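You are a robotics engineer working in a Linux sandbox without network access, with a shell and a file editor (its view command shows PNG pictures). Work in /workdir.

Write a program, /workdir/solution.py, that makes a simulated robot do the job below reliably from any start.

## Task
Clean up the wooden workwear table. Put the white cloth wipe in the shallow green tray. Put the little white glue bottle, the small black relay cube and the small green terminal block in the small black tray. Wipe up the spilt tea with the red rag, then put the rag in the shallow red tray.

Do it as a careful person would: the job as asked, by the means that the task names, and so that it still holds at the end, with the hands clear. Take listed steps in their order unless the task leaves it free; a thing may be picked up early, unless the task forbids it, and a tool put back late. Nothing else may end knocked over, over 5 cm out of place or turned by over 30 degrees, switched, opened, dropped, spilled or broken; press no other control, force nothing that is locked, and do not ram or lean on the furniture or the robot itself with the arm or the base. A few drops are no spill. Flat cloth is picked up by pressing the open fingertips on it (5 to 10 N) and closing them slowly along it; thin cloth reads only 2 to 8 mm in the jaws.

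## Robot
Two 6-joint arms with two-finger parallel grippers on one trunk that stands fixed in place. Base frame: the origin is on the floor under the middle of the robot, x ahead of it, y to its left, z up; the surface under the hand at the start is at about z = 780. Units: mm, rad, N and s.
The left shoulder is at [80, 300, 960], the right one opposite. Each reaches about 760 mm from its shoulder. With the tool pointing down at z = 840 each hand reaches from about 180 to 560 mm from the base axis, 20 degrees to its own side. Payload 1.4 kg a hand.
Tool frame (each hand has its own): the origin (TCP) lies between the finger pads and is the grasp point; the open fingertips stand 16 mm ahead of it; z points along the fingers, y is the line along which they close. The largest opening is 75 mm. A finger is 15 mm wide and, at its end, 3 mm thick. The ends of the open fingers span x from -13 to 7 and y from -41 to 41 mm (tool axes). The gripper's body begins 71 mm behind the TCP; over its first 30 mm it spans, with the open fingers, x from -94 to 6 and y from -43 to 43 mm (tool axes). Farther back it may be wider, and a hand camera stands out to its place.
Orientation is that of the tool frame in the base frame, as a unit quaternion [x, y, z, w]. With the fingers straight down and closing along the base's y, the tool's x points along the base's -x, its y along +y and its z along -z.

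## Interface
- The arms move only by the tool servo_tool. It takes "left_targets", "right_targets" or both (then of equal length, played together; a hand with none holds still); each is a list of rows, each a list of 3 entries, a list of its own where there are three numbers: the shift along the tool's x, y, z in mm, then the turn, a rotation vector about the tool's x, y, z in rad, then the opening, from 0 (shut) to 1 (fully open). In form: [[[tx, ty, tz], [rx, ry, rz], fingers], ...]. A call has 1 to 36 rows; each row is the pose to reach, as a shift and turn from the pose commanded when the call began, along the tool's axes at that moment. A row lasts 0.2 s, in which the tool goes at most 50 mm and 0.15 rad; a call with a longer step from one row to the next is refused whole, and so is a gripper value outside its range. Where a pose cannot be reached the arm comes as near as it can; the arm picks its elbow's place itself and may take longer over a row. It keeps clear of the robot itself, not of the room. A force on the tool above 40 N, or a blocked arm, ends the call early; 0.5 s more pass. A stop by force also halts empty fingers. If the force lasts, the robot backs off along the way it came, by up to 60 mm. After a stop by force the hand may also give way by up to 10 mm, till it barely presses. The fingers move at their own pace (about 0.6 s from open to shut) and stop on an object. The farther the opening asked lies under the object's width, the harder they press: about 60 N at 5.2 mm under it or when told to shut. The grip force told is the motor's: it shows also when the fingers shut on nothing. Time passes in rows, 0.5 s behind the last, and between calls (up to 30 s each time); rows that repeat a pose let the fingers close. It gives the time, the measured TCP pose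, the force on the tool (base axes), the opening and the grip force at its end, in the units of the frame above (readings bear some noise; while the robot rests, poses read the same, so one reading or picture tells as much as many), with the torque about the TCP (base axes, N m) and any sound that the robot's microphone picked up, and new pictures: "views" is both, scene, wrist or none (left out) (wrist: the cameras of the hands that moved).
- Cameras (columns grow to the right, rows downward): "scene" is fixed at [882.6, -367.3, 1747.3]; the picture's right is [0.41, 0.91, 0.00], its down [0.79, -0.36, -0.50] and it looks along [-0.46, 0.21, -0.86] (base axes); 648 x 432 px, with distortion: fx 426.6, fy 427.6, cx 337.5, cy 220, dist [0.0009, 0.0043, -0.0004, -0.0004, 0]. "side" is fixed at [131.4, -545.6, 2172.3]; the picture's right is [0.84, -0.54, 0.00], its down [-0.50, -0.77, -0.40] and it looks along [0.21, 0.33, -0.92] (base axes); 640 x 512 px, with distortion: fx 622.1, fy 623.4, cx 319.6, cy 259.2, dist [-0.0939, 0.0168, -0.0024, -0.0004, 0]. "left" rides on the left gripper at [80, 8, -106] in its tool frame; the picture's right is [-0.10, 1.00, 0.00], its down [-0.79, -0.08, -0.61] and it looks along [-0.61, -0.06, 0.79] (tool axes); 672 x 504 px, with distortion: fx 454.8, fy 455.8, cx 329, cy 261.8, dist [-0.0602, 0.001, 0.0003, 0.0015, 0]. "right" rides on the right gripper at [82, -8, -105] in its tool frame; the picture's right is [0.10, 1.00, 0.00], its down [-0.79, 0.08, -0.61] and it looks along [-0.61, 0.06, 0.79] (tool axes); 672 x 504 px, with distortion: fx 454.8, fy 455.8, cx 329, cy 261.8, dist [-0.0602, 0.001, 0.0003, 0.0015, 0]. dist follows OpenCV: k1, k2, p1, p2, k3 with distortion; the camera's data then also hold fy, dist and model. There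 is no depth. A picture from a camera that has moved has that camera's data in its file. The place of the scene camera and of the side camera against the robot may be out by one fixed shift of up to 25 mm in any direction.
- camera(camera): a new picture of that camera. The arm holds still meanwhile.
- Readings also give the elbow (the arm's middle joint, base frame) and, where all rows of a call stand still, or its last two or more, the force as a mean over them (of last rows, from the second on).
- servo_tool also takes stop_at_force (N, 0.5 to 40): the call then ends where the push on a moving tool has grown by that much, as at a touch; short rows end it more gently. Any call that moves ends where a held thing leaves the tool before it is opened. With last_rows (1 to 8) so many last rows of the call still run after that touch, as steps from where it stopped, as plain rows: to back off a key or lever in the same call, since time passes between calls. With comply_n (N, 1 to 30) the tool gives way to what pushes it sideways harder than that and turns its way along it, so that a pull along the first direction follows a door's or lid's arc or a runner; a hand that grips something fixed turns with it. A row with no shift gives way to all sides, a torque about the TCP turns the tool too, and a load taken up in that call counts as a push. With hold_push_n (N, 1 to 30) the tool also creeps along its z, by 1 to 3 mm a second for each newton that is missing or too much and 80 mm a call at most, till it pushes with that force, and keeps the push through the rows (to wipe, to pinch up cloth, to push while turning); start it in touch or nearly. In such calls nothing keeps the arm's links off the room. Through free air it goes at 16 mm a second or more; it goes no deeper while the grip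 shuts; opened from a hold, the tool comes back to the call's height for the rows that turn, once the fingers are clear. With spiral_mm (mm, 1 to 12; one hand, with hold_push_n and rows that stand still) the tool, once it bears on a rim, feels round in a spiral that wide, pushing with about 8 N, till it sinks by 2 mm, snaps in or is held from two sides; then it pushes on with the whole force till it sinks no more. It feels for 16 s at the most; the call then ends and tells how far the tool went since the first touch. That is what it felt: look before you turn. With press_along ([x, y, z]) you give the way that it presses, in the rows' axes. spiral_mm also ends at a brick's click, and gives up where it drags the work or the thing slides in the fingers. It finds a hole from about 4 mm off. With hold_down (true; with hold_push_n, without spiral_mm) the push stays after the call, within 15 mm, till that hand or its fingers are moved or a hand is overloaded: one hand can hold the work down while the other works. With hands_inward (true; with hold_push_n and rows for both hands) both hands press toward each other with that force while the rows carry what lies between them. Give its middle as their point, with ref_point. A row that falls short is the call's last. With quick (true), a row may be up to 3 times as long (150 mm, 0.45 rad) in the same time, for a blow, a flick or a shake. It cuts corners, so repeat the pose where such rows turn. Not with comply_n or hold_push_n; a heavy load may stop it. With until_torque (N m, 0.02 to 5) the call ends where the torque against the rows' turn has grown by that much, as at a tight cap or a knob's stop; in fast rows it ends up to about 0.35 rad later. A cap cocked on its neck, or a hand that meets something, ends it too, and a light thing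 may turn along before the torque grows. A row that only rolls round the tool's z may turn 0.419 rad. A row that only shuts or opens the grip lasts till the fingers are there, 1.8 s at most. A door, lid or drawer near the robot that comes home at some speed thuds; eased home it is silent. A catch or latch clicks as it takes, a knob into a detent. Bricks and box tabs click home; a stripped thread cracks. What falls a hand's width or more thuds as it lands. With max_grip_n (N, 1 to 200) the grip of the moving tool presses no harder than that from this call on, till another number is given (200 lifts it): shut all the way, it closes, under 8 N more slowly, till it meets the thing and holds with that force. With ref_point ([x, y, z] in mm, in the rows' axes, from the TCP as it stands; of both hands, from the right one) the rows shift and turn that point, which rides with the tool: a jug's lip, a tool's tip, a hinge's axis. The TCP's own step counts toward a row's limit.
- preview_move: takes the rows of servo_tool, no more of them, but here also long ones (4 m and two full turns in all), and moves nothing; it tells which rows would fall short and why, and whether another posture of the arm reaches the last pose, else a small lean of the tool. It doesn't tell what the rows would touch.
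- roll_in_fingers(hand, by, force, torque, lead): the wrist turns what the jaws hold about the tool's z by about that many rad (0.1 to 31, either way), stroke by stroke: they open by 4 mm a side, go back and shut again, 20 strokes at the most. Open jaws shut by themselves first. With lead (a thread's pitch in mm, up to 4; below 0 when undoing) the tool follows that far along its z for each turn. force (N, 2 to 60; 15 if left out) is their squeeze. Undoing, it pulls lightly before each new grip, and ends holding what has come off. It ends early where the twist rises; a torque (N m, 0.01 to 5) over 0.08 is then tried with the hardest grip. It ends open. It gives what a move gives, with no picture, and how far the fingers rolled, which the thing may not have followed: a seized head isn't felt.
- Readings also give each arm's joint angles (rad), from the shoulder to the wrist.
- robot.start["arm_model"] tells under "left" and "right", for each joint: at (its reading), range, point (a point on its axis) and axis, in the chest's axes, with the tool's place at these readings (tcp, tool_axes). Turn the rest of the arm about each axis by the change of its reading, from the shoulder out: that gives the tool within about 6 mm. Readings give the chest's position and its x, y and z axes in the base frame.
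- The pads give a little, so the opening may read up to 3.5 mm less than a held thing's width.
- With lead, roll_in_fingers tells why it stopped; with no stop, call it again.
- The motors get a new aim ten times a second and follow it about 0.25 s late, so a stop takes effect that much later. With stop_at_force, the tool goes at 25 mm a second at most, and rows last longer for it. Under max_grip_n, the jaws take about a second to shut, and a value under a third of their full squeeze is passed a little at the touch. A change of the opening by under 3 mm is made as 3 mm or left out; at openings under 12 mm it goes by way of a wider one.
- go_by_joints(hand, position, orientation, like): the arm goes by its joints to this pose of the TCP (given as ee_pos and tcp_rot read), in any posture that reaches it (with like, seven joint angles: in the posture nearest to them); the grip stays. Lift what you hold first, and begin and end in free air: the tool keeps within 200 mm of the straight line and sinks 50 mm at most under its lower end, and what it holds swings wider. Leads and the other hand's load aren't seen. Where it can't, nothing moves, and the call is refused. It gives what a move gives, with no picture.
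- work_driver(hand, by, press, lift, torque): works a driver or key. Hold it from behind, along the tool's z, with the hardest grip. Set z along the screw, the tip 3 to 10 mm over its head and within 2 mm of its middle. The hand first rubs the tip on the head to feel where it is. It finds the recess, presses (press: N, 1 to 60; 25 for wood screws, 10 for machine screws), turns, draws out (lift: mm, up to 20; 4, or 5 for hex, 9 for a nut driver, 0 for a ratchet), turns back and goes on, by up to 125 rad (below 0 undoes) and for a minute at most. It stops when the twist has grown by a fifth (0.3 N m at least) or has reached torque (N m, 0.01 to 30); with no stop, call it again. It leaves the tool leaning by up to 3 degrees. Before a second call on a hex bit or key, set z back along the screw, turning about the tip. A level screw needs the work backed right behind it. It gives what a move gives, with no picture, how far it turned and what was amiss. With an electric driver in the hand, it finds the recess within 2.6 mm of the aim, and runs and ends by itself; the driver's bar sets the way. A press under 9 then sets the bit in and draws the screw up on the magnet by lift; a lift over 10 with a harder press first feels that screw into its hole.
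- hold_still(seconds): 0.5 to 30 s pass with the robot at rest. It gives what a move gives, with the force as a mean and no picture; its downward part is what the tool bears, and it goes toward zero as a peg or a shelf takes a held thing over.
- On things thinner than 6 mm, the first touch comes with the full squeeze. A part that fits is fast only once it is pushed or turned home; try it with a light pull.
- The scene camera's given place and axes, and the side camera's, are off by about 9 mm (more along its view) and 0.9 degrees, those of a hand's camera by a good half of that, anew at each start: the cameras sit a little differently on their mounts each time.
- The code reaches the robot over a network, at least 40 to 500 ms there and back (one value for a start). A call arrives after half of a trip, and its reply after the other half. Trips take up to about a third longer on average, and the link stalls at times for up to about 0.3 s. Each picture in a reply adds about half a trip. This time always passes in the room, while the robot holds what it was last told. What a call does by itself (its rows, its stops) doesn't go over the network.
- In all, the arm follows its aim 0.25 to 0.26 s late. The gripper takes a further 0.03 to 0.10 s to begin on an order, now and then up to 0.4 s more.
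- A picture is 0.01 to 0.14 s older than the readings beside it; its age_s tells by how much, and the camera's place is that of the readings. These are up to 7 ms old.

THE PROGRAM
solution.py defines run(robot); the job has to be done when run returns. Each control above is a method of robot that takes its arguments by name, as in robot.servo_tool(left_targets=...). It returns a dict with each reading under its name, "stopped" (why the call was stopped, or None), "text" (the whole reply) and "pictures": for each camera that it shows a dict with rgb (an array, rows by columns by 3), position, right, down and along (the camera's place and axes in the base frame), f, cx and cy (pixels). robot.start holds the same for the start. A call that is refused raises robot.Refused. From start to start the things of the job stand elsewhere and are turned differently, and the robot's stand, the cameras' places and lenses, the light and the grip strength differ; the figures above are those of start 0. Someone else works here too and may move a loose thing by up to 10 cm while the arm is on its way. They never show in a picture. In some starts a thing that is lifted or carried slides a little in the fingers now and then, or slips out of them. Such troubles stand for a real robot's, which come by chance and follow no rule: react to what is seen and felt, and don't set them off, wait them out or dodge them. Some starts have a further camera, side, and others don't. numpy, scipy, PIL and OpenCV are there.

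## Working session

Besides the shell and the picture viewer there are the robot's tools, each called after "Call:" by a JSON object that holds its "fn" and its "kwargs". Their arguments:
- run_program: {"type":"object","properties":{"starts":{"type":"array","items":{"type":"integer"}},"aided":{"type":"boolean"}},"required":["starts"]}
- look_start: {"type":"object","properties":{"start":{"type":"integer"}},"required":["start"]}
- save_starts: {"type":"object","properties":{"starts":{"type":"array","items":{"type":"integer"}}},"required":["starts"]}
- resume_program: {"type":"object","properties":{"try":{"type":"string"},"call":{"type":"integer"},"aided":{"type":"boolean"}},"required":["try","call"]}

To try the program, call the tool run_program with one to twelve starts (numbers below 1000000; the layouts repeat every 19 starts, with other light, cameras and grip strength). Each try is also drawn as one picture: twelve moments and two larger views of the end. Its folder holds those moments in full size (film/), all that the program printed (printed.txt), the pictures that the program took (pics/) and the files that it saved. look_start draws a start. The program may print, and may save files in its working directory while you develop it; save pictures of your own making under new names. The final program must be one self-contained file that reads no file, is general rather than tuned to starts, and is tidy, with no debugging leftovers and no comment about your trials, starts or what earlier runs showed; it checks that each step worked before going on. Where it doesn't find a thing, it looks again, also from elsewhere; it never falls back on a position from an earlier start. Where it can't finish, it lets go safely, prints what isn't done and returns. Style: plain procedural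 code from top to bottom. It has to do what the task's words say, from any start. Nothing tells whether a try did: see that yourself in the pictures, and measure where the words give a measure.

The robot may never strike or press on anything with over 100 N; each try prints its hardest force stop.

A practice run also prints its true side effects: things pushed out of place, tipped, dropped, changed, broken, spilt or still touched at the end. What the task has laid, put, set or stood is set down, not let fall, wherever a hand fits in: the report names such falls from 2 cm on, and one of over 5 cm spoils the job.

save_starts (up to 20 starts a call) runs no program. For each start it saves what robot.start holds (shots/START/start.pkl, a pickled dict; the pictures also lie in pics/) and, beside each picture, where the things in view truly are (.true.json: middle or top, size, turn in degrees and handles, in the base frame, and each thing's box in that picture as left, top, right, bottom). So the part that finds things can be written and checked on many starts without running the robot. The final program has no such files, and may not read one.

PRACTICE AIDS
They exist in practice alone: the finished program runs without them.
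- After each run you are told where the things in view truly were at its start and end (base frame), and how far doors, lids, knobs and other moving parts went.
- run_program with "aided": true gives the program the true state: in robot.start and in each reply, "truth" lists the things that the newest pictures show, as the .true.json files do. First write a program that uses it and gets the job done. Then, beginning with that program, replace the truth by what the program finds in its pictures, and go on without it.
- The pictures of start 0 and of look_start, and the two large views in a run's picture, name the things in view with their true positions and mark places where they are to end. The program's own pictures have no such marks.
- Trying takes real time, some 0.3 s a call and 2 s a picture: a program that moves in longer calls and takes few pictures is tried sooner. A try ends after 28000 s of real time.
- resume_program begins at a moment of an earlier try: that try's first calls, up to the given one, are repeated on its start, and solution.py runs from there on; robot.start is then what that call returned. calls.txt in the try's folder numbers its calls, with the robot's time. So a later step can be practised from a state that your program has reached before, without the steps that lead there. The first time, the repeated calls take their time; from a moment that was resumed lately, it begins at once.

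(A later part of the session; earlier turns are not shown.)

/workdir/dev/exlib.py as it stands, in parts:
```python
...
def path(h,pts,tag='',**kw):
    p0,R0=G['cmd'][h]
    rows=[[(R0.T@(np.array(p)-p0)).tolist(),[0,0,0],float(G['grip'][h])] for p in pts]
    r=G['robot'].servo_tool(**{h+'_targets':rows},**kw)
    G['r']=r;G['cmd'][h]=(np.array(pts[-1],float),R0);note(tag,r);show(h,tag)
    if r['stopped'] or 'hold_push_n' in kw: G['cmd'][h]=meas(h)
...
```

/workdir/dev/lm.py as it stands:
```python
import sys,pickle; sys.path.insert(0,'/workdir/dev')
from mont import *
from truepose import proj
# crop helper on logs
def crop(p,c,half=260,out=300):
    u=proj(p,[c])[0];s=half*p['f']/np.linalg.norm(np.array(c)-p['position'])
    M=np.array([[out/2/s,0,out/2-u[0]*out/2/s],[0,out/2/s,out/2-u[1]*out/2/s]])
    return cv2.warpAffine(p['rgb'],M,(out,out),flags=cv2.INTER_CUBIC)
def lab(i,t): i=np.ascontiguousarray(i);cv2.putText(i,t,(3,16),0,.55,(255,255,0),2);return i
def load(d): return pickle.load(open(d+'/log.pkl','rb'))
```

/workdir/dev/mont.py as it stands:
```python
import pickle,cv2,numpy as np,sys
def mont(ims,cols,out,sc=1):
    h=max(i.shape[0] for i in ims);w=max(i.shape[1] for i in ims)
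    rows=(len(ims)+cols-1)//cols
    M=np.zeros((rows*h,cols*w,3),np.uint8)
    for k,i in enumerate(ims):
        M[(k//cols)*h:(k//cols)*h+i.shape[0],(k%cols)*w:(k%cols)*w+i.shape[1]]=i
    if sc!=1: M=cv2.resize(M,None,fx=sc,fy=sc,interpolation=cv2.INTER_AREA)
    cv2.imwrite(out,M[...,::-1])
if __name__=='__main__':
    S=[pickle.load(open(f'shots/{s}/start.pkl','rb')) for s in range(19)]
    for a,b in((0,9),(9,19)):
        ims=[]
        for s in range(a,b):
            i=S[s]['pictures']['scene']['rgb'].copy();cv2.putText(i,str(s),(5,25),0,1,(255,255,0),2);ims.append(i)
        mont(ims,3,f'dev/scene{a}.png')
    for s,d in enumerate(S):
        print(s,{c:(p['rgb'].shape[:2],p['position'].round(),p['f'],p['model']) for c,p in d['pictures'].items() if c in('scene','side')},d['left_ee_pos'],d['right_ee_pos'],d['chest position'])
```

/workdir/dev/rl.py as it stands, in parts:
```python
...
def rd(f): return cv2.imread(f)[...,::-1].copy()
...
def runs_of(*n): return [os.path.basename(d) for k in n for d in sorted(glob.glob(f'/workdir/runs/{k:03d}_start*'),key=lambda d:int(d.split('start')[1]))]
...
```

View /workdir/dev/m1.png

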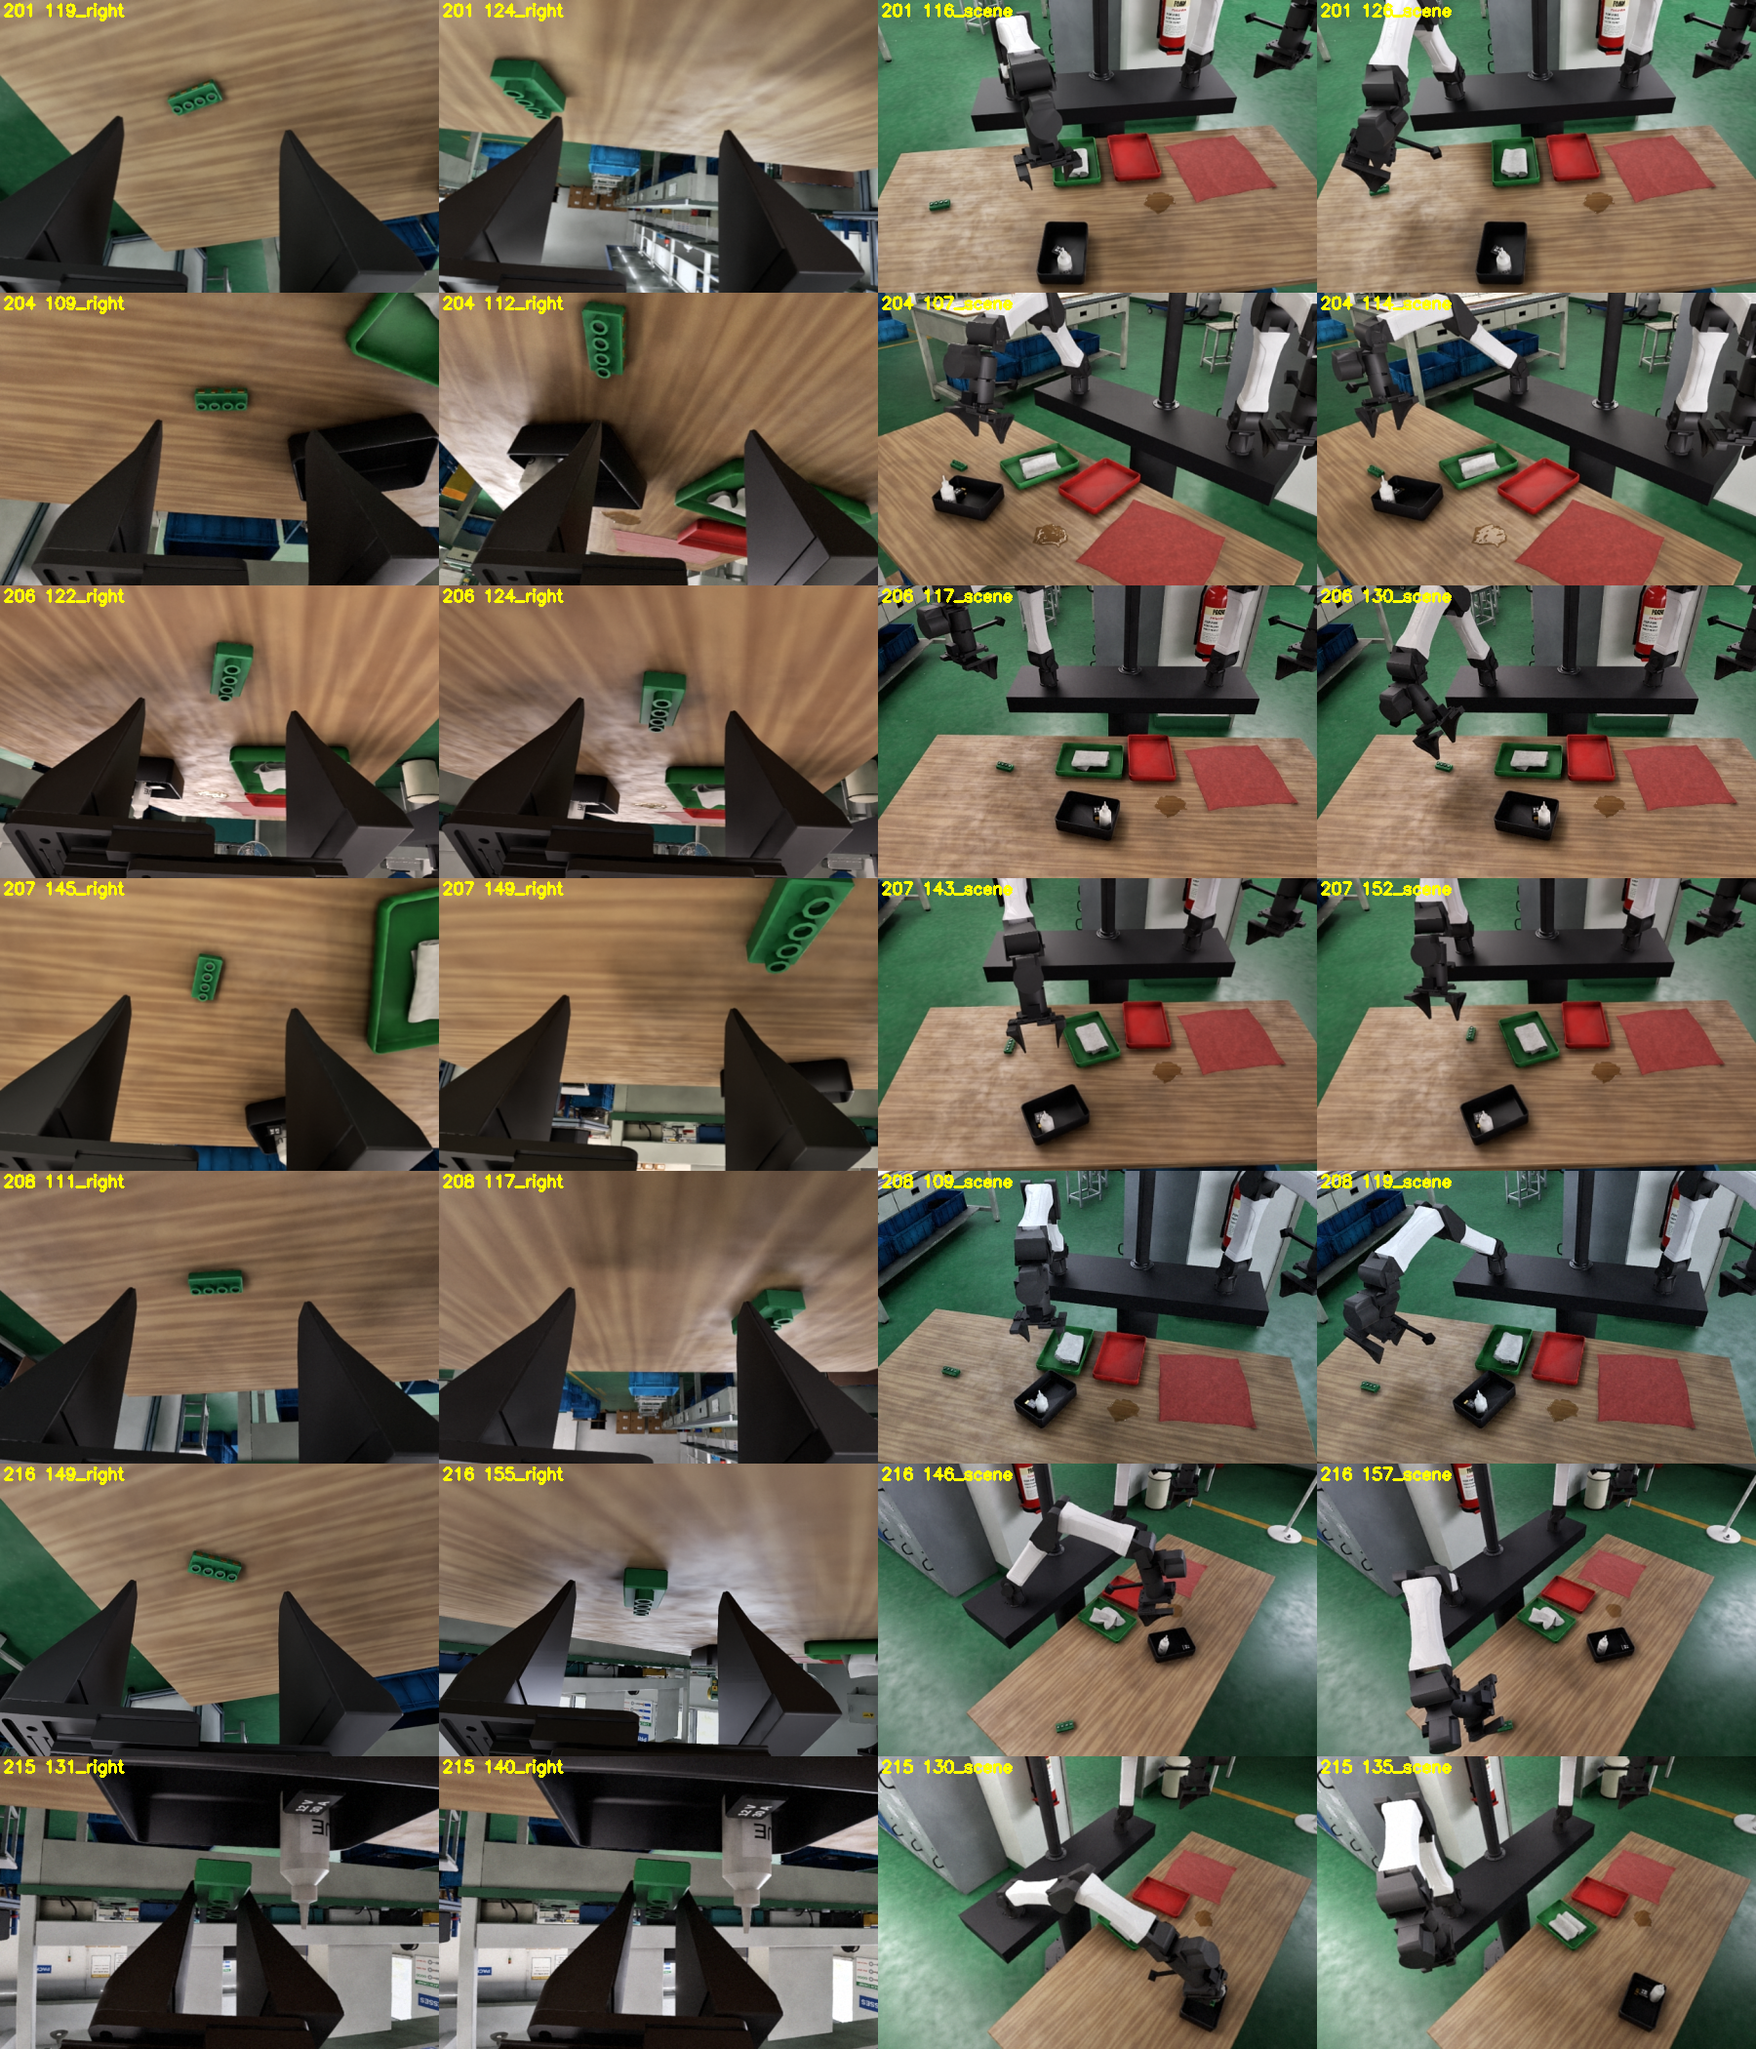

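View /workdir/dev/m2.png

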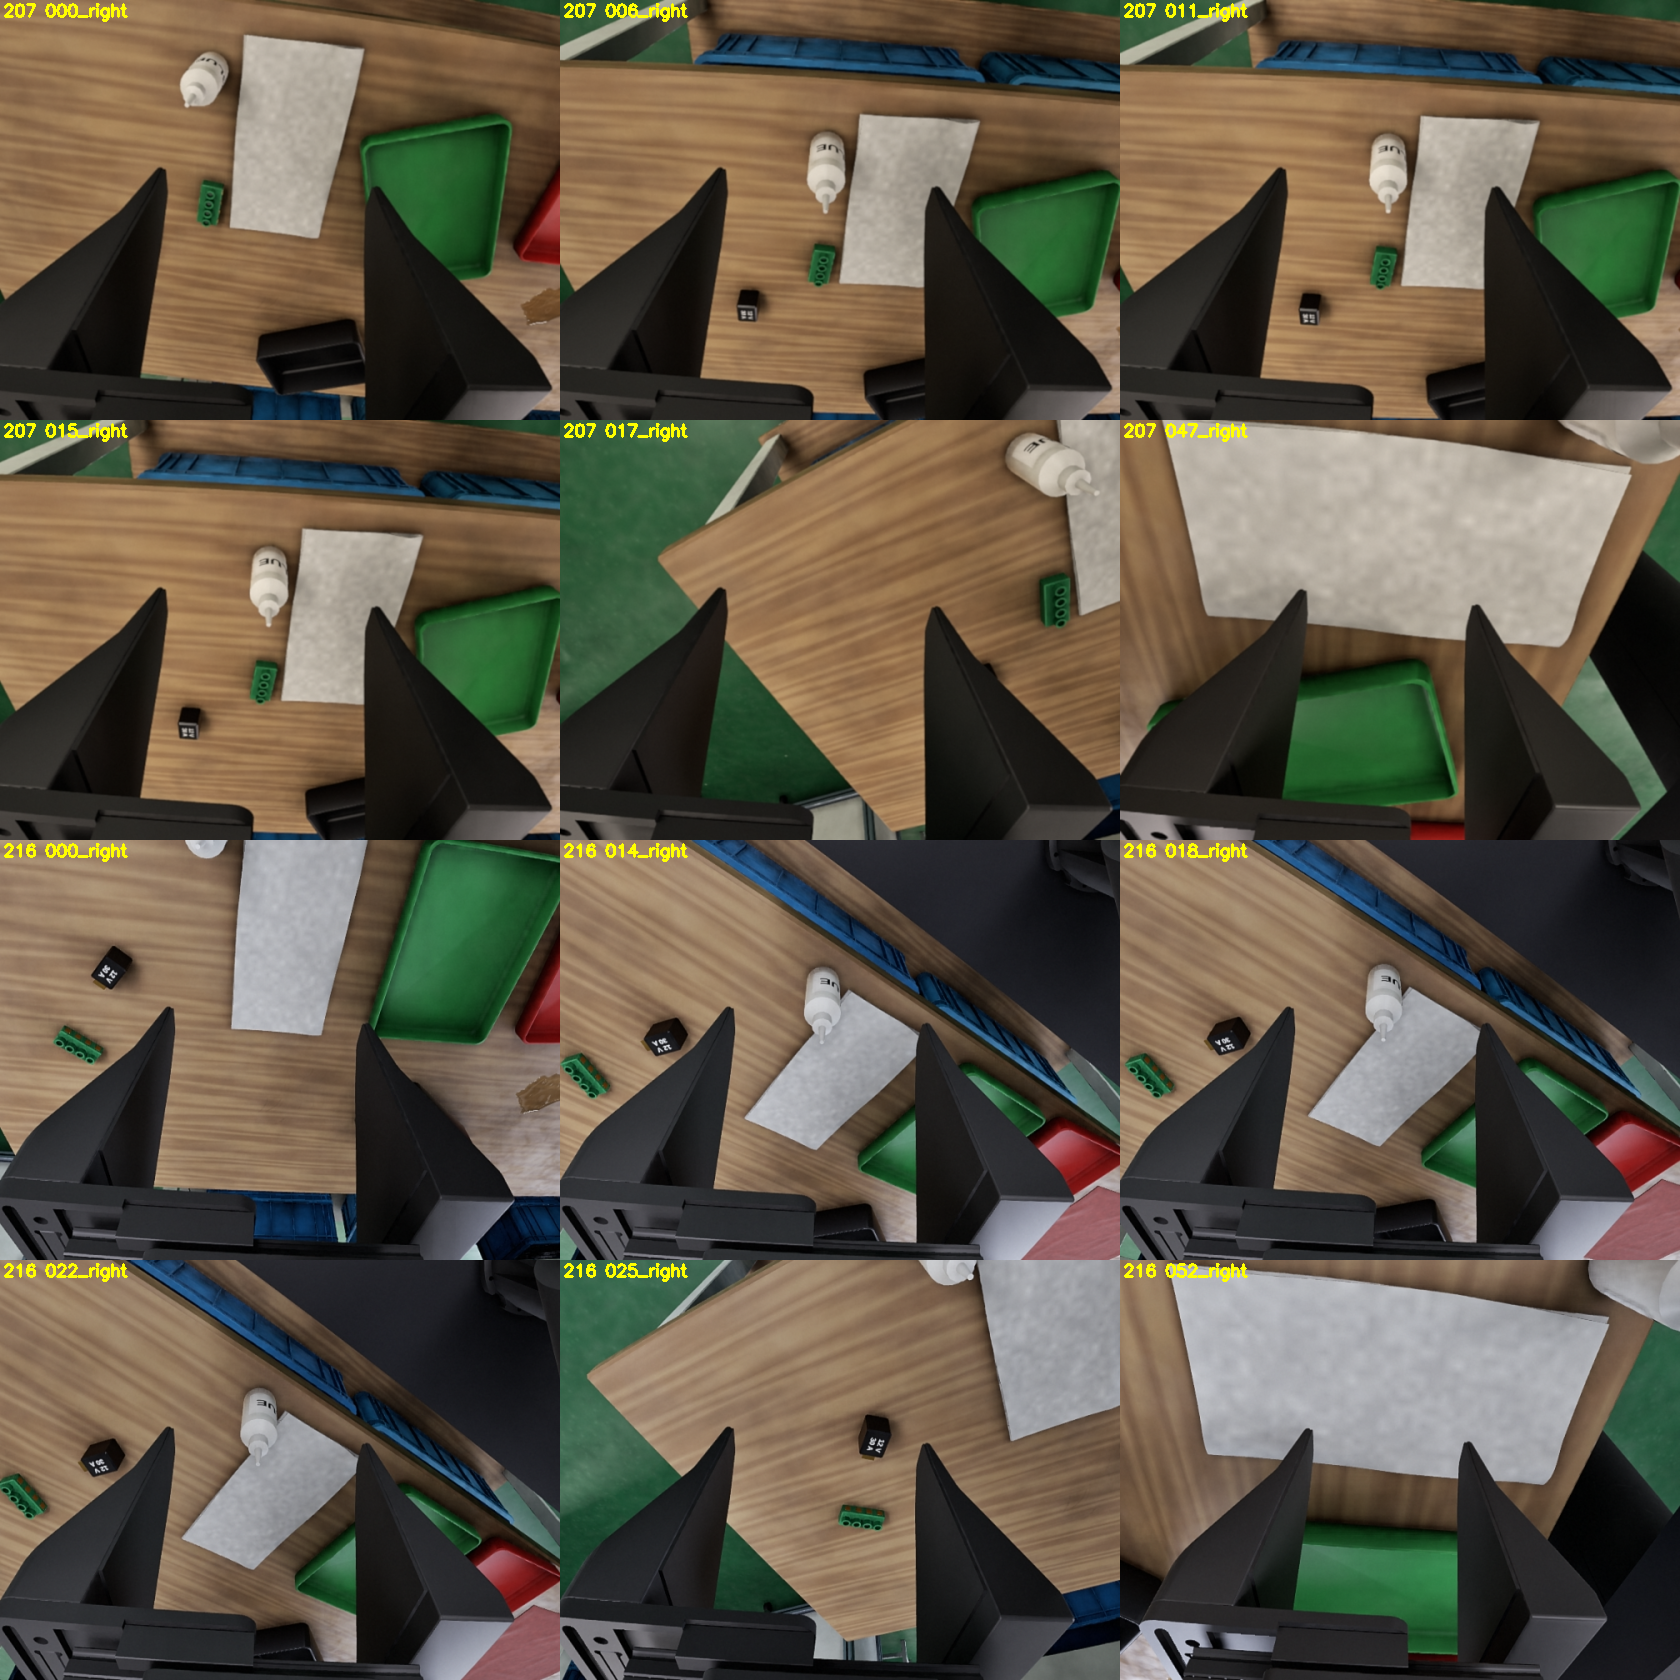

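Call:
{"fn": "run_program", "kwargs": {"starts": [19017,19006,19002,19015,19007,19013,19012,19010,38017,38006]}}

```text
start 19017: the program ran to its end; ended at 383 s after 238 calls; force stops 0; side effects: none; picture: runs/016_start19017/film.png
truly, at the start (base frame, mm): white wipe middle [400.0, -232.0, 781.0], its own corners [[501.0, -281.0, 781.0], [499.0, -281.0, 783.0], [301.0, -276.0, 782.0], [301.0, -279.0, 781.0]], 52% lying open; green pass tray top [444.0, -74.0, 783.0], turned 19.0 degrees; glue bottle middle [331.0, -304.0, 827.0], turned -129.0 degrees; black parts tray middle [700.0, -152.0, 800.0], turned 116.0 degrees; relay middle [533.0, -384.0, 793.0], turned -2.0 degrees; four-way terminal block middle [468.0, -303.0, 789.0], turned 174.0 degrees; shop rag middle [448.0, 342.0, 781.0], its own corners [[587.0, 235.0, 782.0], [557.0, 472.0, 784.0], [318.0, 445.0, 782.0], [346.0, 208.0, 781.0]], 100% lying open; red reject tray middle [390.0, 100.0, 791.0], turned -180.0 degrees; green pass tray middle [444.0, -74.0, 791.0], turned 19.0 degrees
truly, at the end (base frame, mm): white wipe middle [448.0, -72.0, 796.0], its own corners [[402.0, -101.0, 785.0], [397.0, -99.0, 787.0], [401.0, -71.0, 785.0], [406.0, -88.0, 785.0]], 19% lying open; green pass tray top [444.0, -74.0, 783.0], turned 19.0 degrees; glue bottle middle [761.0, -172.0, 831.0], turned -61.0 degrees; black parts tray middle [714.0, -151.0, 800.0], turned 117.0 degrees; relay middle [723.0, -188.0, 797.0], turned 13.0 degrees; four-way terminal block middle [703.0, -126.0, 793.0], turned -153.0 degrees; shop rag middle [395.0, 99.0, 799.0], its own corners [[395.0, 85.0, 785.0], [438.0, 146.0, 787.0], [362.0, 103.0, 786.0], [333.0, 91.0, 787.0]], 19%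 lying open; red reject tray middle [390.0, 100.0, 791.0], turned -180.0 degrees
glue bottle: it meets something above the tray's floor
glue bottle: it meets something above the tray's floor
glue bottle: it meets something above the tray's floor
All done.

start 19006: the program ran to its end; ended at 321 s after 173 calls; force stops 0; side effects: none; picture: runs/016_start19006/film.png
truly, at the start (base frame, mm): white wipe middle [400.0, -232.0, 781.0], its own corners [[501.0, -281.0, 781.0], [499.0, -281.0, 783.0], [301.0, -276.0, 782.0], [301.0, -279.0, 781.0]], 52% lying open; green pass tray top [366.0, -61.0, 783.0], turned 173.0 degrees; glue bottle middle [305.0, -416.0, 827.0], turned 111.0 degrees; black parts tray middle [708.0, -152.0, 800.0], turned -79.0 degrees; relay middle [462.0, -387.0, 793.0], turned -117.0 degrees; four-way terminal block middle [531.0, -328.0, 789.0], turned 81.0 degrees; shop rag middle [448.0, 341.0, 781.0], its own corners [[587.0, 234.0, 782.0], [558.0, 471.0, 784.0], [318.0, 445.0, 782.0], [346.0, 207.0, 781.0]], 100% lying open; red reject tray middle [392.0, 126.0, 791.0], turned -174.0 degrees; green pass tray middle [366.0, -61.0, 791.0], turned 173.0 degrees
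truly, at the end (base frame, mm): white wipe middle [374.0, -69.0, 793.0], its own corners [[320.0, -82.0, 785.0], [320.0, -85.0, 786.0], [337.0, -51.0, 785.0], [343.0, -53.0, 785.0]], 20% lying open; green pass tray top [366.0, -61.0, 783.0], turned 173.0 degrees; glue bottle middle [722.0, -115.0, 831.0], turned -155.0 degrees; black parts tray middle [708.0, -152.0, 800.0], turned -79.0 degrees; relay middle [720.0, -185.0, 797.0], turned -176.0 degrees; four-way terminal block middle [709.0, -151.0, 793.0], turned -4.0 degrees; shop rag middle [387.0, 128.0, 802.0], its own corners [[429.0, 102.0, 785.0], [415.0, 148.0, 785.0], [343.0, 125.0, 786.0], [326.0, 115.0, 785.0]], 21% lying open; red reject tray middle [392.0, 126.0, 791.0], turned -174.0 degrees; green pass tray middle [366.0, -61.0, 791.0], turned 173.0 degrees
relay: the fingers don't get down to it
All done.

start 19002: the program ran to its end; ended at 360 s after 221 calls; force stops 0; side effects: none; picture: runs/016_start19002/film.png
truly, at the start (base frame, mm): white wipe middle [400.0, -282.0, 781.0], its own corners [[501.0, -331.0, 781.0], [499.0, -331.0, 783.0], [301.0, -326.0, 782.0], [301.0, -329.0, 781.0]], 52% lying open; green pass tray top [346.0, -128.0, 783.0], turned -5.0 degrees; glue bottle middle [400.0, -442.0, 827.0], turned 134.0 degrees; black parts tray middle [714.0, -211.0, 800.0], turned -55.0 degrees; relay middle [564.0, -473.0, 793.0], turned -85.0 degrees; four-way terminal block middle [621.0, -336.0, 789.0], turned 22.0 degrees; shop rag middle [448.0, 291.0, 781.0], its own corners [[587.0, 184.0, 782.0], [558.0, 421.0, 784.0], [318.0, 395.0, 782.0], [346.0, 157.0, 781.0]], 100% lying open; red reject tray middle [390.0, 50.0, 791.0], turned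 -180.0 degrees; green pass tray middle [346.0, -128.0, 791.0], turned -5.0 degrees
truly, at the end (base frame, mm): white wipe middle [349.0, -136.0, 790.0], its own corners [[298.0, -118.0, 785.0], [299.0, -113.0, 787.0], [332.0, -75.0, 788.0], [331.0, -73.0, 785.0]], 25% lying open; green pass tray top [346.0, -128.0, 783.0], turned -5.0 degrees; glue bottle middle [756.0, -193.0, 797.0], turned -156.0 degrees; black parts tray middle [724.0, -202.0, 800.0], turned -63.0 degrees; relay middle [744.0, -237.0, 797.0], turned 29.0 degrees; four-way terminal block middle [708.0, -166.0, 793.0], turned 4.0 degrees; shop rag middle [384.0, 45.0, 802.0], its own corners [[388.0, 33.0, 785.0], [397.0, 94.0, 790.0], [383.0, 113.0, 805.0], [356.0, 25.0, 786.0]], 24% lying open; red reject tray middle [390.0, 50.0, 791.0], turned -180.0 degrees; green pass tray middle [346.0, -128.0, 791.0], turned -5.0 degrees
glue bottle: it slipped out of the fingers
glue bottle: it slipped out of the fingers
relay: it meets something above the tray's floor
terminal block: the terminal block is not where it was seen
All done.

start 19015: the program ran to its end; ended at 342 s after 177 calls; force stops 0; side effects: none; picture: runs/016_start19015/film.png
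truly, at the start (base frame, mm): white wipe middle [400.0, -282.0, 781.0], its own corners [[501.0, -331.0, 781.0], [499.0, -331.0, 783.0], [301.0, -326.0, 782.0], [301.0, -329.0, 781.0]], 52% lying open; green pass tray top [361.0, -102.0, 783.0], turned -2.0 degrees; glue bottle middle [341.0, -400.0, 827.0], turned 159.0 degrees; black parts tray middle [711.0, -246.0, 800.0], turned -160.0 degrees; relay middle [480.0, -400.0, 793.0], turned -70.0 degrees; four-way terminal block middle [577.0, -238.0, 789.0], turned 15.0 degrees; shop rag middle [448.0, 291.0, 781.0], its own corners [[587.0, 184.0, 782.0], [558.0, 421.0, 784.0], [318.0, 395.0, 782.0], [346.0, 157.0, 781.0]], 100% lying open; red reject tray middle [364.0, 67.0, 791.0], turned -172.0 degrees; green pass tray middle [361.0, -102.0, 791.0], turned -2.0 degrees
truly, at the end (base frame, mm): white wipe middle [377.0, -94.0, 798.0], its own corners [[434.0, -128.0, 786.0], [288.0, -123.0, 785.0], [302.0, -79.0, 785.0], [447.0, -68.0, 791.0]], 35% lying open; green pass tray top [361.0, -102.0, 783.0], turned -2.0 degrees; glue bottle middle [755.0, -247.0, 831.0], turned -143.0 degrees; black parts tray middle [713.0, -246.0, 800.0], turned -160.0 degrees; relay middle [716.0, -219.0, 797.0], turned 34.0 degrees; four-way terminal block middle [694.0, -269.0, 793.0], turned 6.0 degrees; shop rag middle [359.0, 77.0, 799.0], its own corners [[412.0, 107.0, 785.0], [438.0, 134.0, 795.0], [343.0, 111.0, 785.0], [321.0, 66.0, 789.0]], 23% lying open; red reject tray middle [364.0, 67.0, 791.0], turned -172.0 degrees; green pass tray middle [361.0, -102.0, 791.0], turned -2.0 degrees
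glue bottle: the black tray is not where it was seen
All done.

start 19007: the program ran to its end; ended at 336 s after 167 calls; force stops 0; side effects: none; picture: runs/016_start19007/film.png
truly, at the start (base frame, mm): white wipe middle [350.0, -282.0, 781.0], its own corners [[451.0, -331.0, 781.0], [449.0, -331.0, 783.0], [251.0, -326.0, 782.0], [251.0, -329.0, 781.0]], 52% lying open; green pass tray top [340.0, -120.0, 783.0], turned 180.0 degrees; glue bottle middle [257.0, -353.0, 827.0], turned -123.0 degrees; black parts tray middle [588.0, -80.0, 800.0], turned -129.0 degrees; relay middle [382.0, -445.0, 793.0], turned -38.0 degrees; four-way terminal block middle [484.0, -500.0, 789.0], turned -128.0 degrees; shop rag middle [398.0, 291.0, 781.0], its own corners [[537.0, 184.0, 782.0], [508.0, 421.0, 784.0], [268.0, 395.0, 782.0], [296.0, 157.0, 781.0]], 100% lying open; red reject tray middle [328.0, 43.0, 791.0], turned 6.0 degrees; green pass tray middle [340.0, -120.0, 791.0], turned 180.0 degrees
truly, at the end (base frame, mm): white wipe middle [347.0, -122.0, 793.0], its own corners [[294.0, -112.0, 785.0], [297.0, -112.0, 786.0], [302.0, -78.0, 787.0], [301.0, -76.0, 785.0]], 23% lying open; green pass tray top [340.0, -120.0, 783.0], turned -180.0 degrees; glue bottle middle [577.0, -104.0, 831.0], turned -52.0 degrees; black parts tray middle [596.0, -76.0, 800.0], turned -128.0 degrees; relay middle [619.0, -35.0, 797.0], turned -28.0 degrees; four-way terminal block middle [628.0, -70.0, 793.0], turned -134.0 degrees; shop rag middle [336.0, 38.0, 797.0], its own corners [[372.0, 52.0, 788.0], [416.0, 84.0, 789.0], [305.0, 74.0, 785.0], [276.0, 30.0, 795.0]], 24% lying open; red reject tray middle [328.0, 43.0, 791.0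], turned 6.0 degrees; green pass tray middle [340.0, -120.0, 791.0], turned -180.0 degrees
All done.

start 19013: the program ran to its end; ended at 330 s after 167 calls; force stops 0; side effects: none; picture: runs/016_start19013/film.png
truly, at the start (base frame, mm): white wipe middle [350.0, -232.0, 781.0], its own corners [[451.0, -281.0, 781.0], [449.0, -281.0, 783.0], [251.0, -276.0, 782.0], [251.0, -279.0, 781.0]], 52% lying open; green pass tray top [448.0, -66.0, 783.0], turned -86.0 degrees; glue bottle middle [310.0, -322.0, 827.0], turned 163.0 degrees; black parts tray middle [635.0, -171.0, 800.0], turned -153.0 degrees; relay middle [403.0, -451.0, 793.0], turned 158.0 degrees; four-way terminal block middle [507.0, -373.0, 789.0], turned -2.0 degrees; shop rag middle [398.0, 341.0, 781.0], its own corners [[537.0, 234.0, 782.0], [508.0, 471.0, 784.0], [268.0, 445.0, 782.0], [296.0, 207.0, 781.0]], 100% lying open; red reject tray middle [327.0, 125.0, 791.0], turned -178.0 degrees; green pass tray middle [448.0, -66.0, 791.0], turned -86.0 degrees
truly, at the end (base frame, mm): white wipe middle [448.0, -63.0, 792.0], its own corners [[458.0, -110.0, 785.0], [462.0, -112.0, 786.0], [434.0, -108.0, 785.0], [442.0, -108.0, 785.0]], 20% lying open; green pass tray top [448.0, -66.0, 783.0], turned -86.0 degrees; glue bottle middle [685.0, -164.0, 831.0], turned -119.0 degrees; black parts tray middle [636.0, -173.0, 800.0], turned -153.0 degrees; relay middle [648.0, -141.0, 797.0], turned -128.0 degrees; four-way terminal block middle [622.0, -190.0, 793.0], turned 13.0 degrees; shop rag middle [333.0, 131.0, 799.0], its own corners [[344.0, 137.0, 785.0], [417.0, 157.0, 795.0], [285.0, 92.0, 785.0], [250.0, 135.0, 785.0]], 23% lying open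; red reject tray middle [327.0, 125.0, 791.0], turned -178.0 degrees
All done.

start 19012: the program ran to its end; ended at 320 s after 160 calls; force stops 0; side effects: none; picture: runs/016_start19012/film.png
truly, at the start (base frame, mm): white wipe middle [450.0, -282.0, 781.0], its own corners [[551.0, -331.0, 781.0], [549.0, -331.0, 783.0], [351.0, -326.0, 782.0], [351.0, -329.0, 781.0]], 52% lying open; green pass tray top [465.0, -128.0, 783.0], turned -178.0 degrees; glue bottle middle [357.0, -508.0, 827.0], turned -7.0 degrees; black parts tray middle [662.0, -107.0, 800.0], turned 9.0 degrees; relay middle [546.0, -391.0, 793.0], turned -149.0 degrees; four-way terminal block middle [604.0, -391.0, 789.0], turned -9.0 degrees; shop rag middle [498.0, 291.0, 781.0], its own corners [[637.0, 184.0, 782.0], [608.0, 421.0, 784.0], [368.0, 395.0, 782.0], [396.0, 157.0, 781.0]], 100% lying open; red reject tray middle [431.0, 48.0, 791.0], turned -171.0 degrees; green pass tray middle [465.0, -128.0, 791.0], turned -178.0 degrees
truly, at the end (base frame, mm): white wipe middle [470.0, -124.0, 795.0], its own corners [[418.0, -126.0, 786.0], [424.0, -149.0, 785.0], [428.0, -118.0, 785.0], [429.0, -126.0, 785.0]], 21% lying open; green pass tray top [465.0, -128.0, 783.0], turned -178.0 degrees; glue bottle middle [714.0, -100.0, 831.0], turned 76.0 degrees; black parts tray middle [668.0, -104.0, 800.0], turned 10.0 degrees; relay middle [635.0, -83.0, 797.0], turned -169.0 degrees; four-way terminal block middle [665.0, -106.0, 793.0], turned 68.0 degrees; shop rag middle [436.0, 53.0, 799.0], its own corners [[463.0, 41.0, 791.0], [480.0, 117.0, 791.0], [396.0, 85.0, 785.0], [398.0, 32.0, 785.0]], 23% lying open; red reject tray middle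 [431.0, 48.0, 791.0], turned -171.0 degrees; green pass tray middle [465.0, -128.0, 791.0], turned -178.0 degrees
All done.

start 19010: the program ran to its end; ended at 322 s after 160 calls; force stops 0; side effects: none; picture: runs/016_start19010/film.png
truly, at the start (base frame, mm): white wipe middle [400.0, -232.0, 781.0], its own corners [[501.0, -281.0, 781.0], [499.0, -281.0, 783.0], [301.0, -276.0, 782.0], [301.0, -279.0, 781.0]], 52% lying open; green pass tray top [442.0, -67.0, 783.0], turned -2.0 degrees; glue bottle middle [328.0, -321.0, 827.0], turned -27.0 degrees; black parts tray middle [649.0, -160.0, 800.0], turned -41.0 degrees; relay middle [390.0, -404.0, 793.0], turned 101.0 degrees; four-way terminal block middle [612.0, -450.0, 789.0], turned -109.0 degrees; shop rag middle [448.0, 341.0, 781.0], its own corners [[587.0, 234.0, 782.0], [558.0, 471.0, 784.0], [318.0, 445.0, 782.0], [346.0, 207.0, 781.0]], 100% lying open; red reject tray middle [367.0, 108.0, 791.0], turned 167.0 degrees; green pass tray middle [442.0, -67.0, 791.0], turned -2.0 degrees
truly, at the end (base frame, mm): white wipe middle [448.0, -81.0, 791.0], its own corners [[387.0, -80.0, 785.0], [388.0, -79.0, 787.0], [426.0, -13.0, 787.0], [424.0, -12.0, 785.0]], 26% lying open; green pass tray top [442.0, -67.0, 783.0], turned -2.0 degrees; glue bottle middle [698.0, -160.0, 831.0], turned 65.0 degrees; black parts tray middle [653.0, -159.0, 800.0], turned -41.0 degrees; relay middle [686.0, -189.0, 797.0], turned -146.0 degrees; four-way terminal block middle [636.0, -144.0, 793.0], turned -136.0 degrees; shop rag middle [363.0, 113.0, 802.0], its own corners [[451.0, 99.0, 787.0], [383.0, 127.0, 785.0], [329.0, 175.0, 787.0], [335.0, 138.0, 785.0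]], 21% lying open; red reject tray middle [367.0, 108.0, 791.0], turned 167.0 degrees
All done.

start 38017: the program ran to its end; ended at 314 s after 188 calls; force stops 0; side effects: none; picture: runs/016_start38017/film.png
truly, at the start (base frame, mm): white wipe middle [400.0, -232.0, 781.0], its own corners [[501.0, -281.0, 781.0], [499.0, -281.0, 783.0], [301.0, -276.0, 782.0], [301.0, -279.0, 781.0]], 52% lying open; green pass tray top [444.0, -74.0, 783.0], turned 19.0 degrees; glue bottle middle [331.0, -304.0, 827.0], turned -129.0 degrees; black parts tray middle [700.0, -152.0, 800.0], turned 116.0 degrees; relay middle [533.0, -384.0, 793.0], turned -2.0 degrees; four-way terminal block middle [468.0, -303.0, 789.0], turned 174.0 degrees; shop rag middle [448.0, 341.0, 781.0], its own corners [[587.0, 234.0, 782.0], [558.0, 471.0, 784.0], [318.0, 445.0, 782.0], [346.0, 207.0, 781.0]], 100% lying open; red reject tray middle [390.0, 100.0, 791.0], turned -180.0 degrees; green pass tray middle [444.0, -74.0, 791.0], turned 19.0 degrees
truly, at the end (base frame, mm): white wipe middle [445.0, -67.0, 795.0], its own corners [[409.0, -95.0, 785.0], [409.0, -98.0, 785.0], [391.0, -41.0, 786.0], [390.0, -43.0, 785.0]], 21% lying open; green pass tray top [444.0, -74.0, 783.0], turned 19.0 degrees; glue bottle middle [753.0, -163.0, 831.0], turned -59.0 degrees; black parts tray middle [711.0, -149.0, 800.0], turned 115.0 degrees; relay middle [724.0, -185.0, 797.0], turned 15.0 degrees; four-way terminal block middle [702.0, -123.0, 793.0], turned -154.0 degrees; shop rag middle [390.0, 93.0, 799.0], its own corners [[425.0, 96.0, 785.0], [481.0, 126.0, 785.0], [333.0, 107.0, 786.0], [330.0, 105.0, 785.0]], 21% lying open; red reject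 tray middle [390.0, 100.0, 791.0], turned 180.0 degrees
All done.

start 38006: the program ran to its end; ended at 335 s after 173 calls; force stops 0; side effects: none; picture: runs/016_start38006/film.png
truly, at the start (base frame, mm): white wipe middle [400.0, -232.0, 781.0], its own corners [[501.0, -281.0, 781.0], [499.0, -281.0, 783.0], [301.0, -276.0, 782.0], [301.0, -279.0, 781.0]], 52% lying open; green pass tray top [366.0, -61.0, 783.0], turned 173.0 degrees; glue bottle middle [305.0, -416.0, 827.0], turned 111.0 degrees; black parts tray middle [708.0, -152.0, 800.0], turned -79.0 degrees; relay middle [462.0, -387.0, 793.0], turned -117.0 degrees; four-way terminal block middle [531.0, -328.0, 789.0], turned 81.0 degrees; shop rag middle [448.0, 342.0, 781.0], its own corners [[587.0, 235.0, 782.0], [557.0, 472.0, 784.0], [318.0, 445.0, 782.0], [346.0, 208.0, 781.0]], 100% lying open; red reject tray middle [392.0, 126.0, 791.0], turned -174.0 degrees; green pass tray middle [366.0, -61.0, 791.0], turned 173.0 degrees
truly, at the end (base frame, mm): white wipe middle [372.0, -59.0, 792.0], its own corners [[327.0, -58.0, 785.0], [320.0, -77.0, 785.0], [329.0, -43.0, 785.0], [328.0, -51.0, 787.0]], 24% lying open; green pass tray top [366.0, -61.0, 783.0], turned 173.0 degrees; glue bottle middle [723.0, -109.0, 831.0], turned -149.0 degrees; black parts tray middle [709.0, -152.0, 800.0], turned -79.0 degrees; relay middle [728.0, -184.0, 797.0], turned -174.0 degrees; four-way terminal block middle [711.0, -151.0, 793.0], turned -169.0 degrees; shop rag middle [386.0, 118.0, 800.0], its own corners [[399.0, 111.0, 785.0], [431.0, 188.0, 786.0], [324.0, 125.0, 785.0], [329.0, 119.0, 786.0]], 21% lying open; red reject tray middle [392.0, 126.0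, 791.0], turned -174.0 degrees; green pass tray middle [366.0, -61.0, 791.0], turned 173.0 degrees
terminal block: the terminal block is not where it was seen
All done.
```

```bash
cd /workdir/dev; cat > retry.py <<'E'
import rl,sys,numpy as np,cv2,glob,os
key=lambda f:int(os.path.basename(f).split('_')[0])
for run in sys.argv[1:]:
    print(run,' '.join(os.path.basename(f)[:-4].replace('_right','r').replace('_scene','S').replace('_side','D').replace('_left','l') for f in sorted(glob.glob(f'/workdir/runs/{run}/pics/*.png'),key=key)))
E
python3 retry.py 016_start19002 016_start19017
cat > lastv.py <<'E'
import rl,sys,numpy as np,cv2,glob,os
from mont import mont
from lm import lab
ims=[]
key=lambda f:int(os.path.basename(f).split('_')[0])
for run in rl.runs_of(*map(int,sys.argv[1:])):
    F=sorted(glob.glob(f'/workdir/runs/{run}/pics/*scene.png'),key=key)
    im=rl.rd(F[-1]);h,w=im.shape[:2]
    ims.append(lab(cv2.resize(im[int(h*.3):],(640,299),interpolation=cv2.INTER_CUBIC),run))
mont(ims,3,'/workdir/dev/m.png',1.0)
E
python3 lastv.py 16
```

```text
016_start19002 000S 000l 000r 000D 004S 006r 009r 011S 016r 029S 031S 039S 040D 041S 043r 046r 049r 055S 059S 061r 064r 075S 077r 080r 088S 091S 092r 109r 110S 112r 115r 117r 125S 128S 129r 139S 140S 143S 144r 156r 157S 158D 160r 163r 166S 168r 170r 172r 182S 185S 186r 200r 203S 204S 207l 234S 236r 238S 240S 247S 248D
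016_start19017 000S 000l 000r 000D 004S 006r 009S 011r 012D 014r 017r 019r 021r 024r 026r 028r 031r 033r 036r 038r 041S 046r 059S 061S 070S 071D 072S 074r 077r 079r 085S 090S 091r 104S 105S 110S 111r 122S 123S 126S 127r 138S 139S 142S 143r 154r 155S 156D 158r 160r 162r 168S 171S 172r 189r 190S 191D 193r 195r 197r 203S 207S 208r 220r 222S 223S 226l 253S 255r 257S 259S 265S 266D
```

View /workdir/dev/m.png

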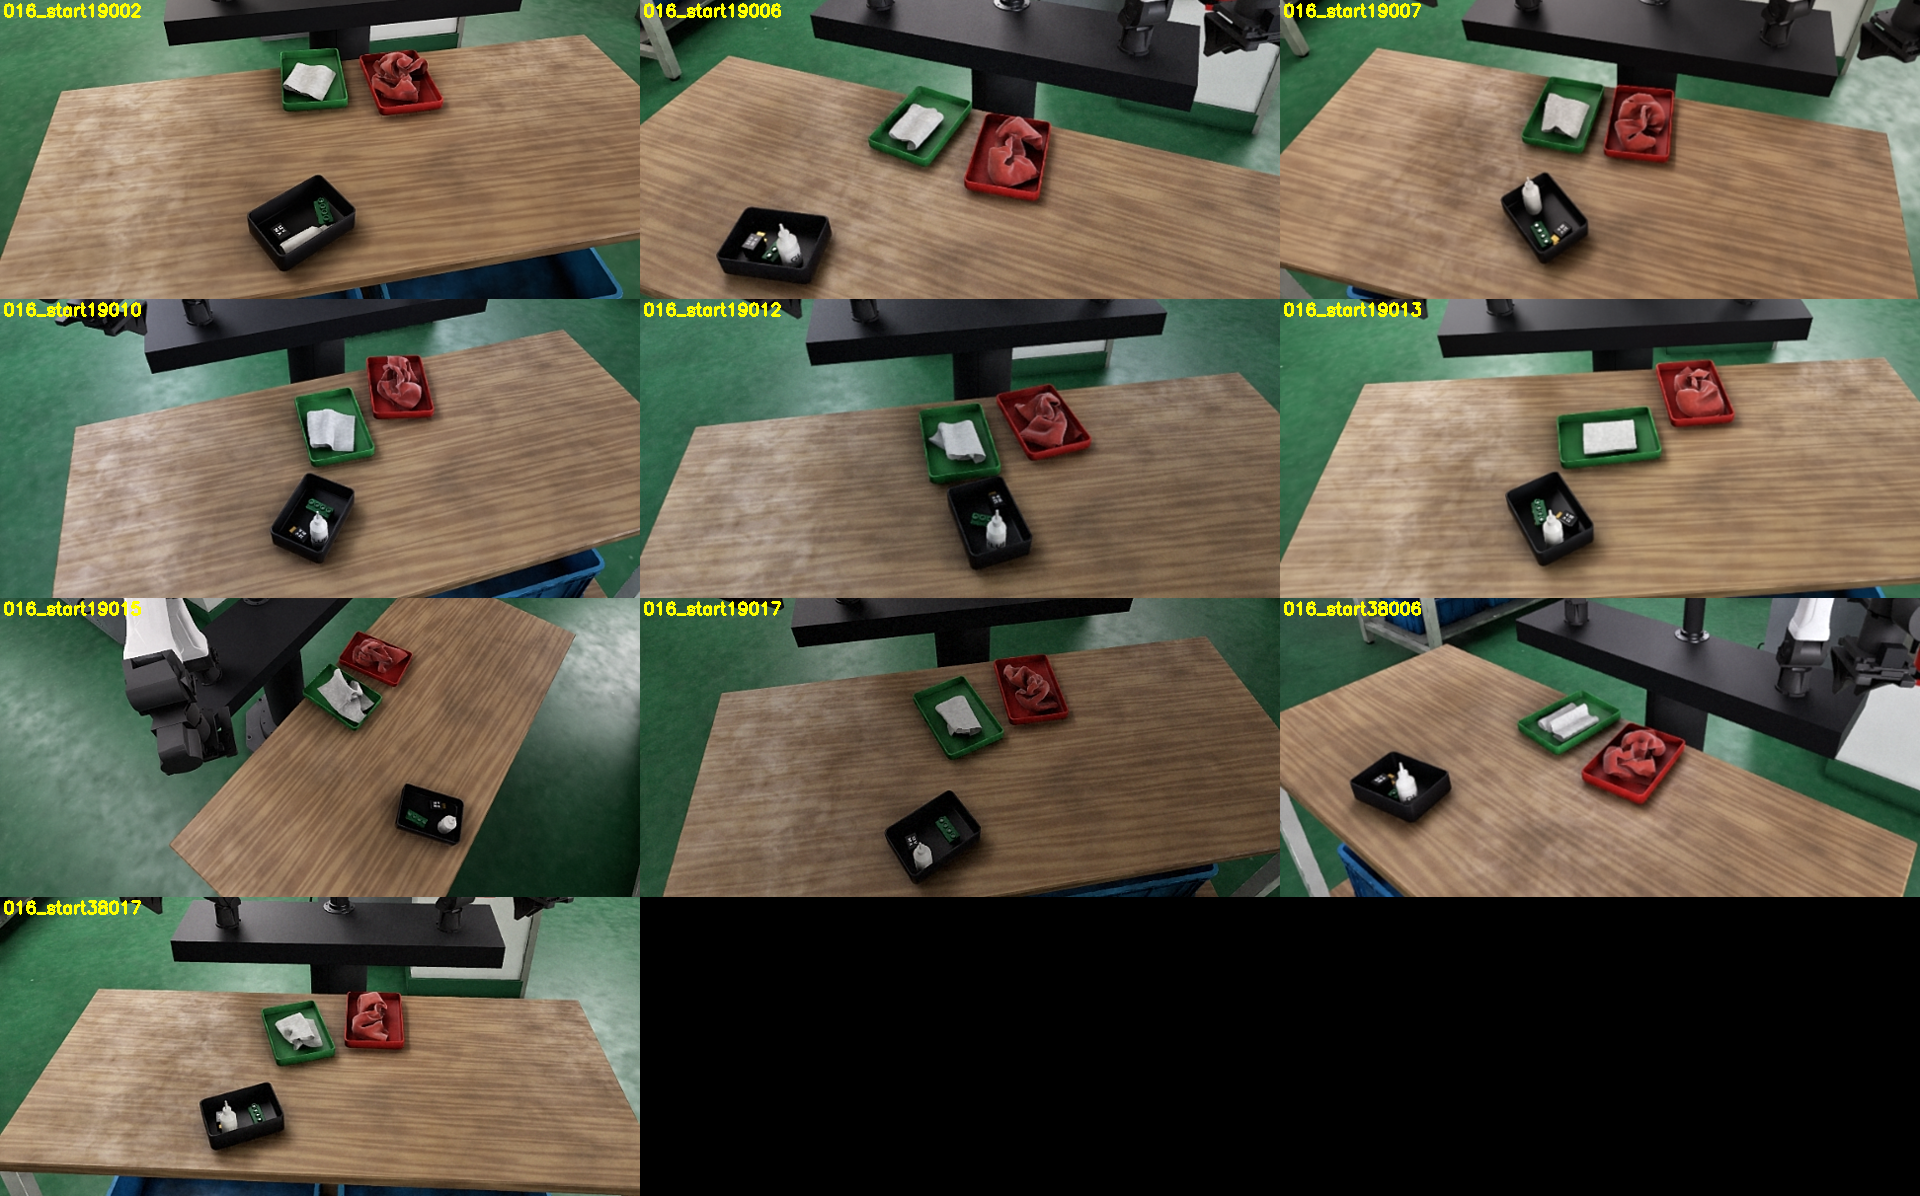

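```bash
cd /workdir/dev; cat > retry2.py <<'E'
import rl,sys,numpy as np,cv2,glob,os
from mont import mont
from lm import lab
L=[('016_start19002',['049_right','055_scene','059_scene','061_right','064_right','075_scene','077_right','080_right','091_scene','092_right','109_right','129_right']),
('016_start19017',['079_right','091_right','111_right','143_right'])]
ims=[lab(cv2.resize(rl.rd(f'/workdir/runs/{r}/pics/{n}.png'),(450,300),interpolation=cv2.INTER_AREA),r[-5:]+' '+n) for r,ns in L for n in ns]
mont(ims,4,'/workdir/dev/m1.png',1.0)
E
python3 retry2.py; sed -n 38,80p ../runs/016_start19002/calls.txt | tr '\n' ';'
```

```text
38 74.9 s servo_tool;39 75.6 s servo_tool;40 75.7 s camera;41 77.6 s servo_tool;42 79.5 s servo_tool;43 80.9 s servo_tool;44 82.2 s servo_tool;45 82.3 s camera;46 86.6 s servo_tool;47 87.7 s servo_tool;48 87.8 s camera;49 91.1 s servo_tool;50 91.2 s camera;51 95.8 s servo_tool;52 95.9 s camera;53 97.6 s servo_tool;54 99.3 s servo_tool;55 100.3 s servo_tool;56 103.1 s servo_tool;57 104.5 s servo_tool;58 106.6 s servo_tool;59 108.2 s servo_tool;60 110.1 s servo_tool;61 110.2 s camera;62 113.3 s servo_tool;63 113.3 s camera;64 117.7 s servo_tool;65 117.7 s camera;66 119.4 s servo_tool;67 120.2 s servo_tool;68 122.0 s servo_tool;69 124.7 s servo_tool;70 126.3 s servo_tool;71 127.7 s servo_tool;72 127.7 s camera;73 132.8 s servo_tool;74 134.1 s servo_tool;75 134.1 s camera;76 134.4 s camera;77 135.4 s servo_tool;78 136.2 s servo_tool;79 137.0 s servo_tool;80 138.6 s servo_tool;
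```

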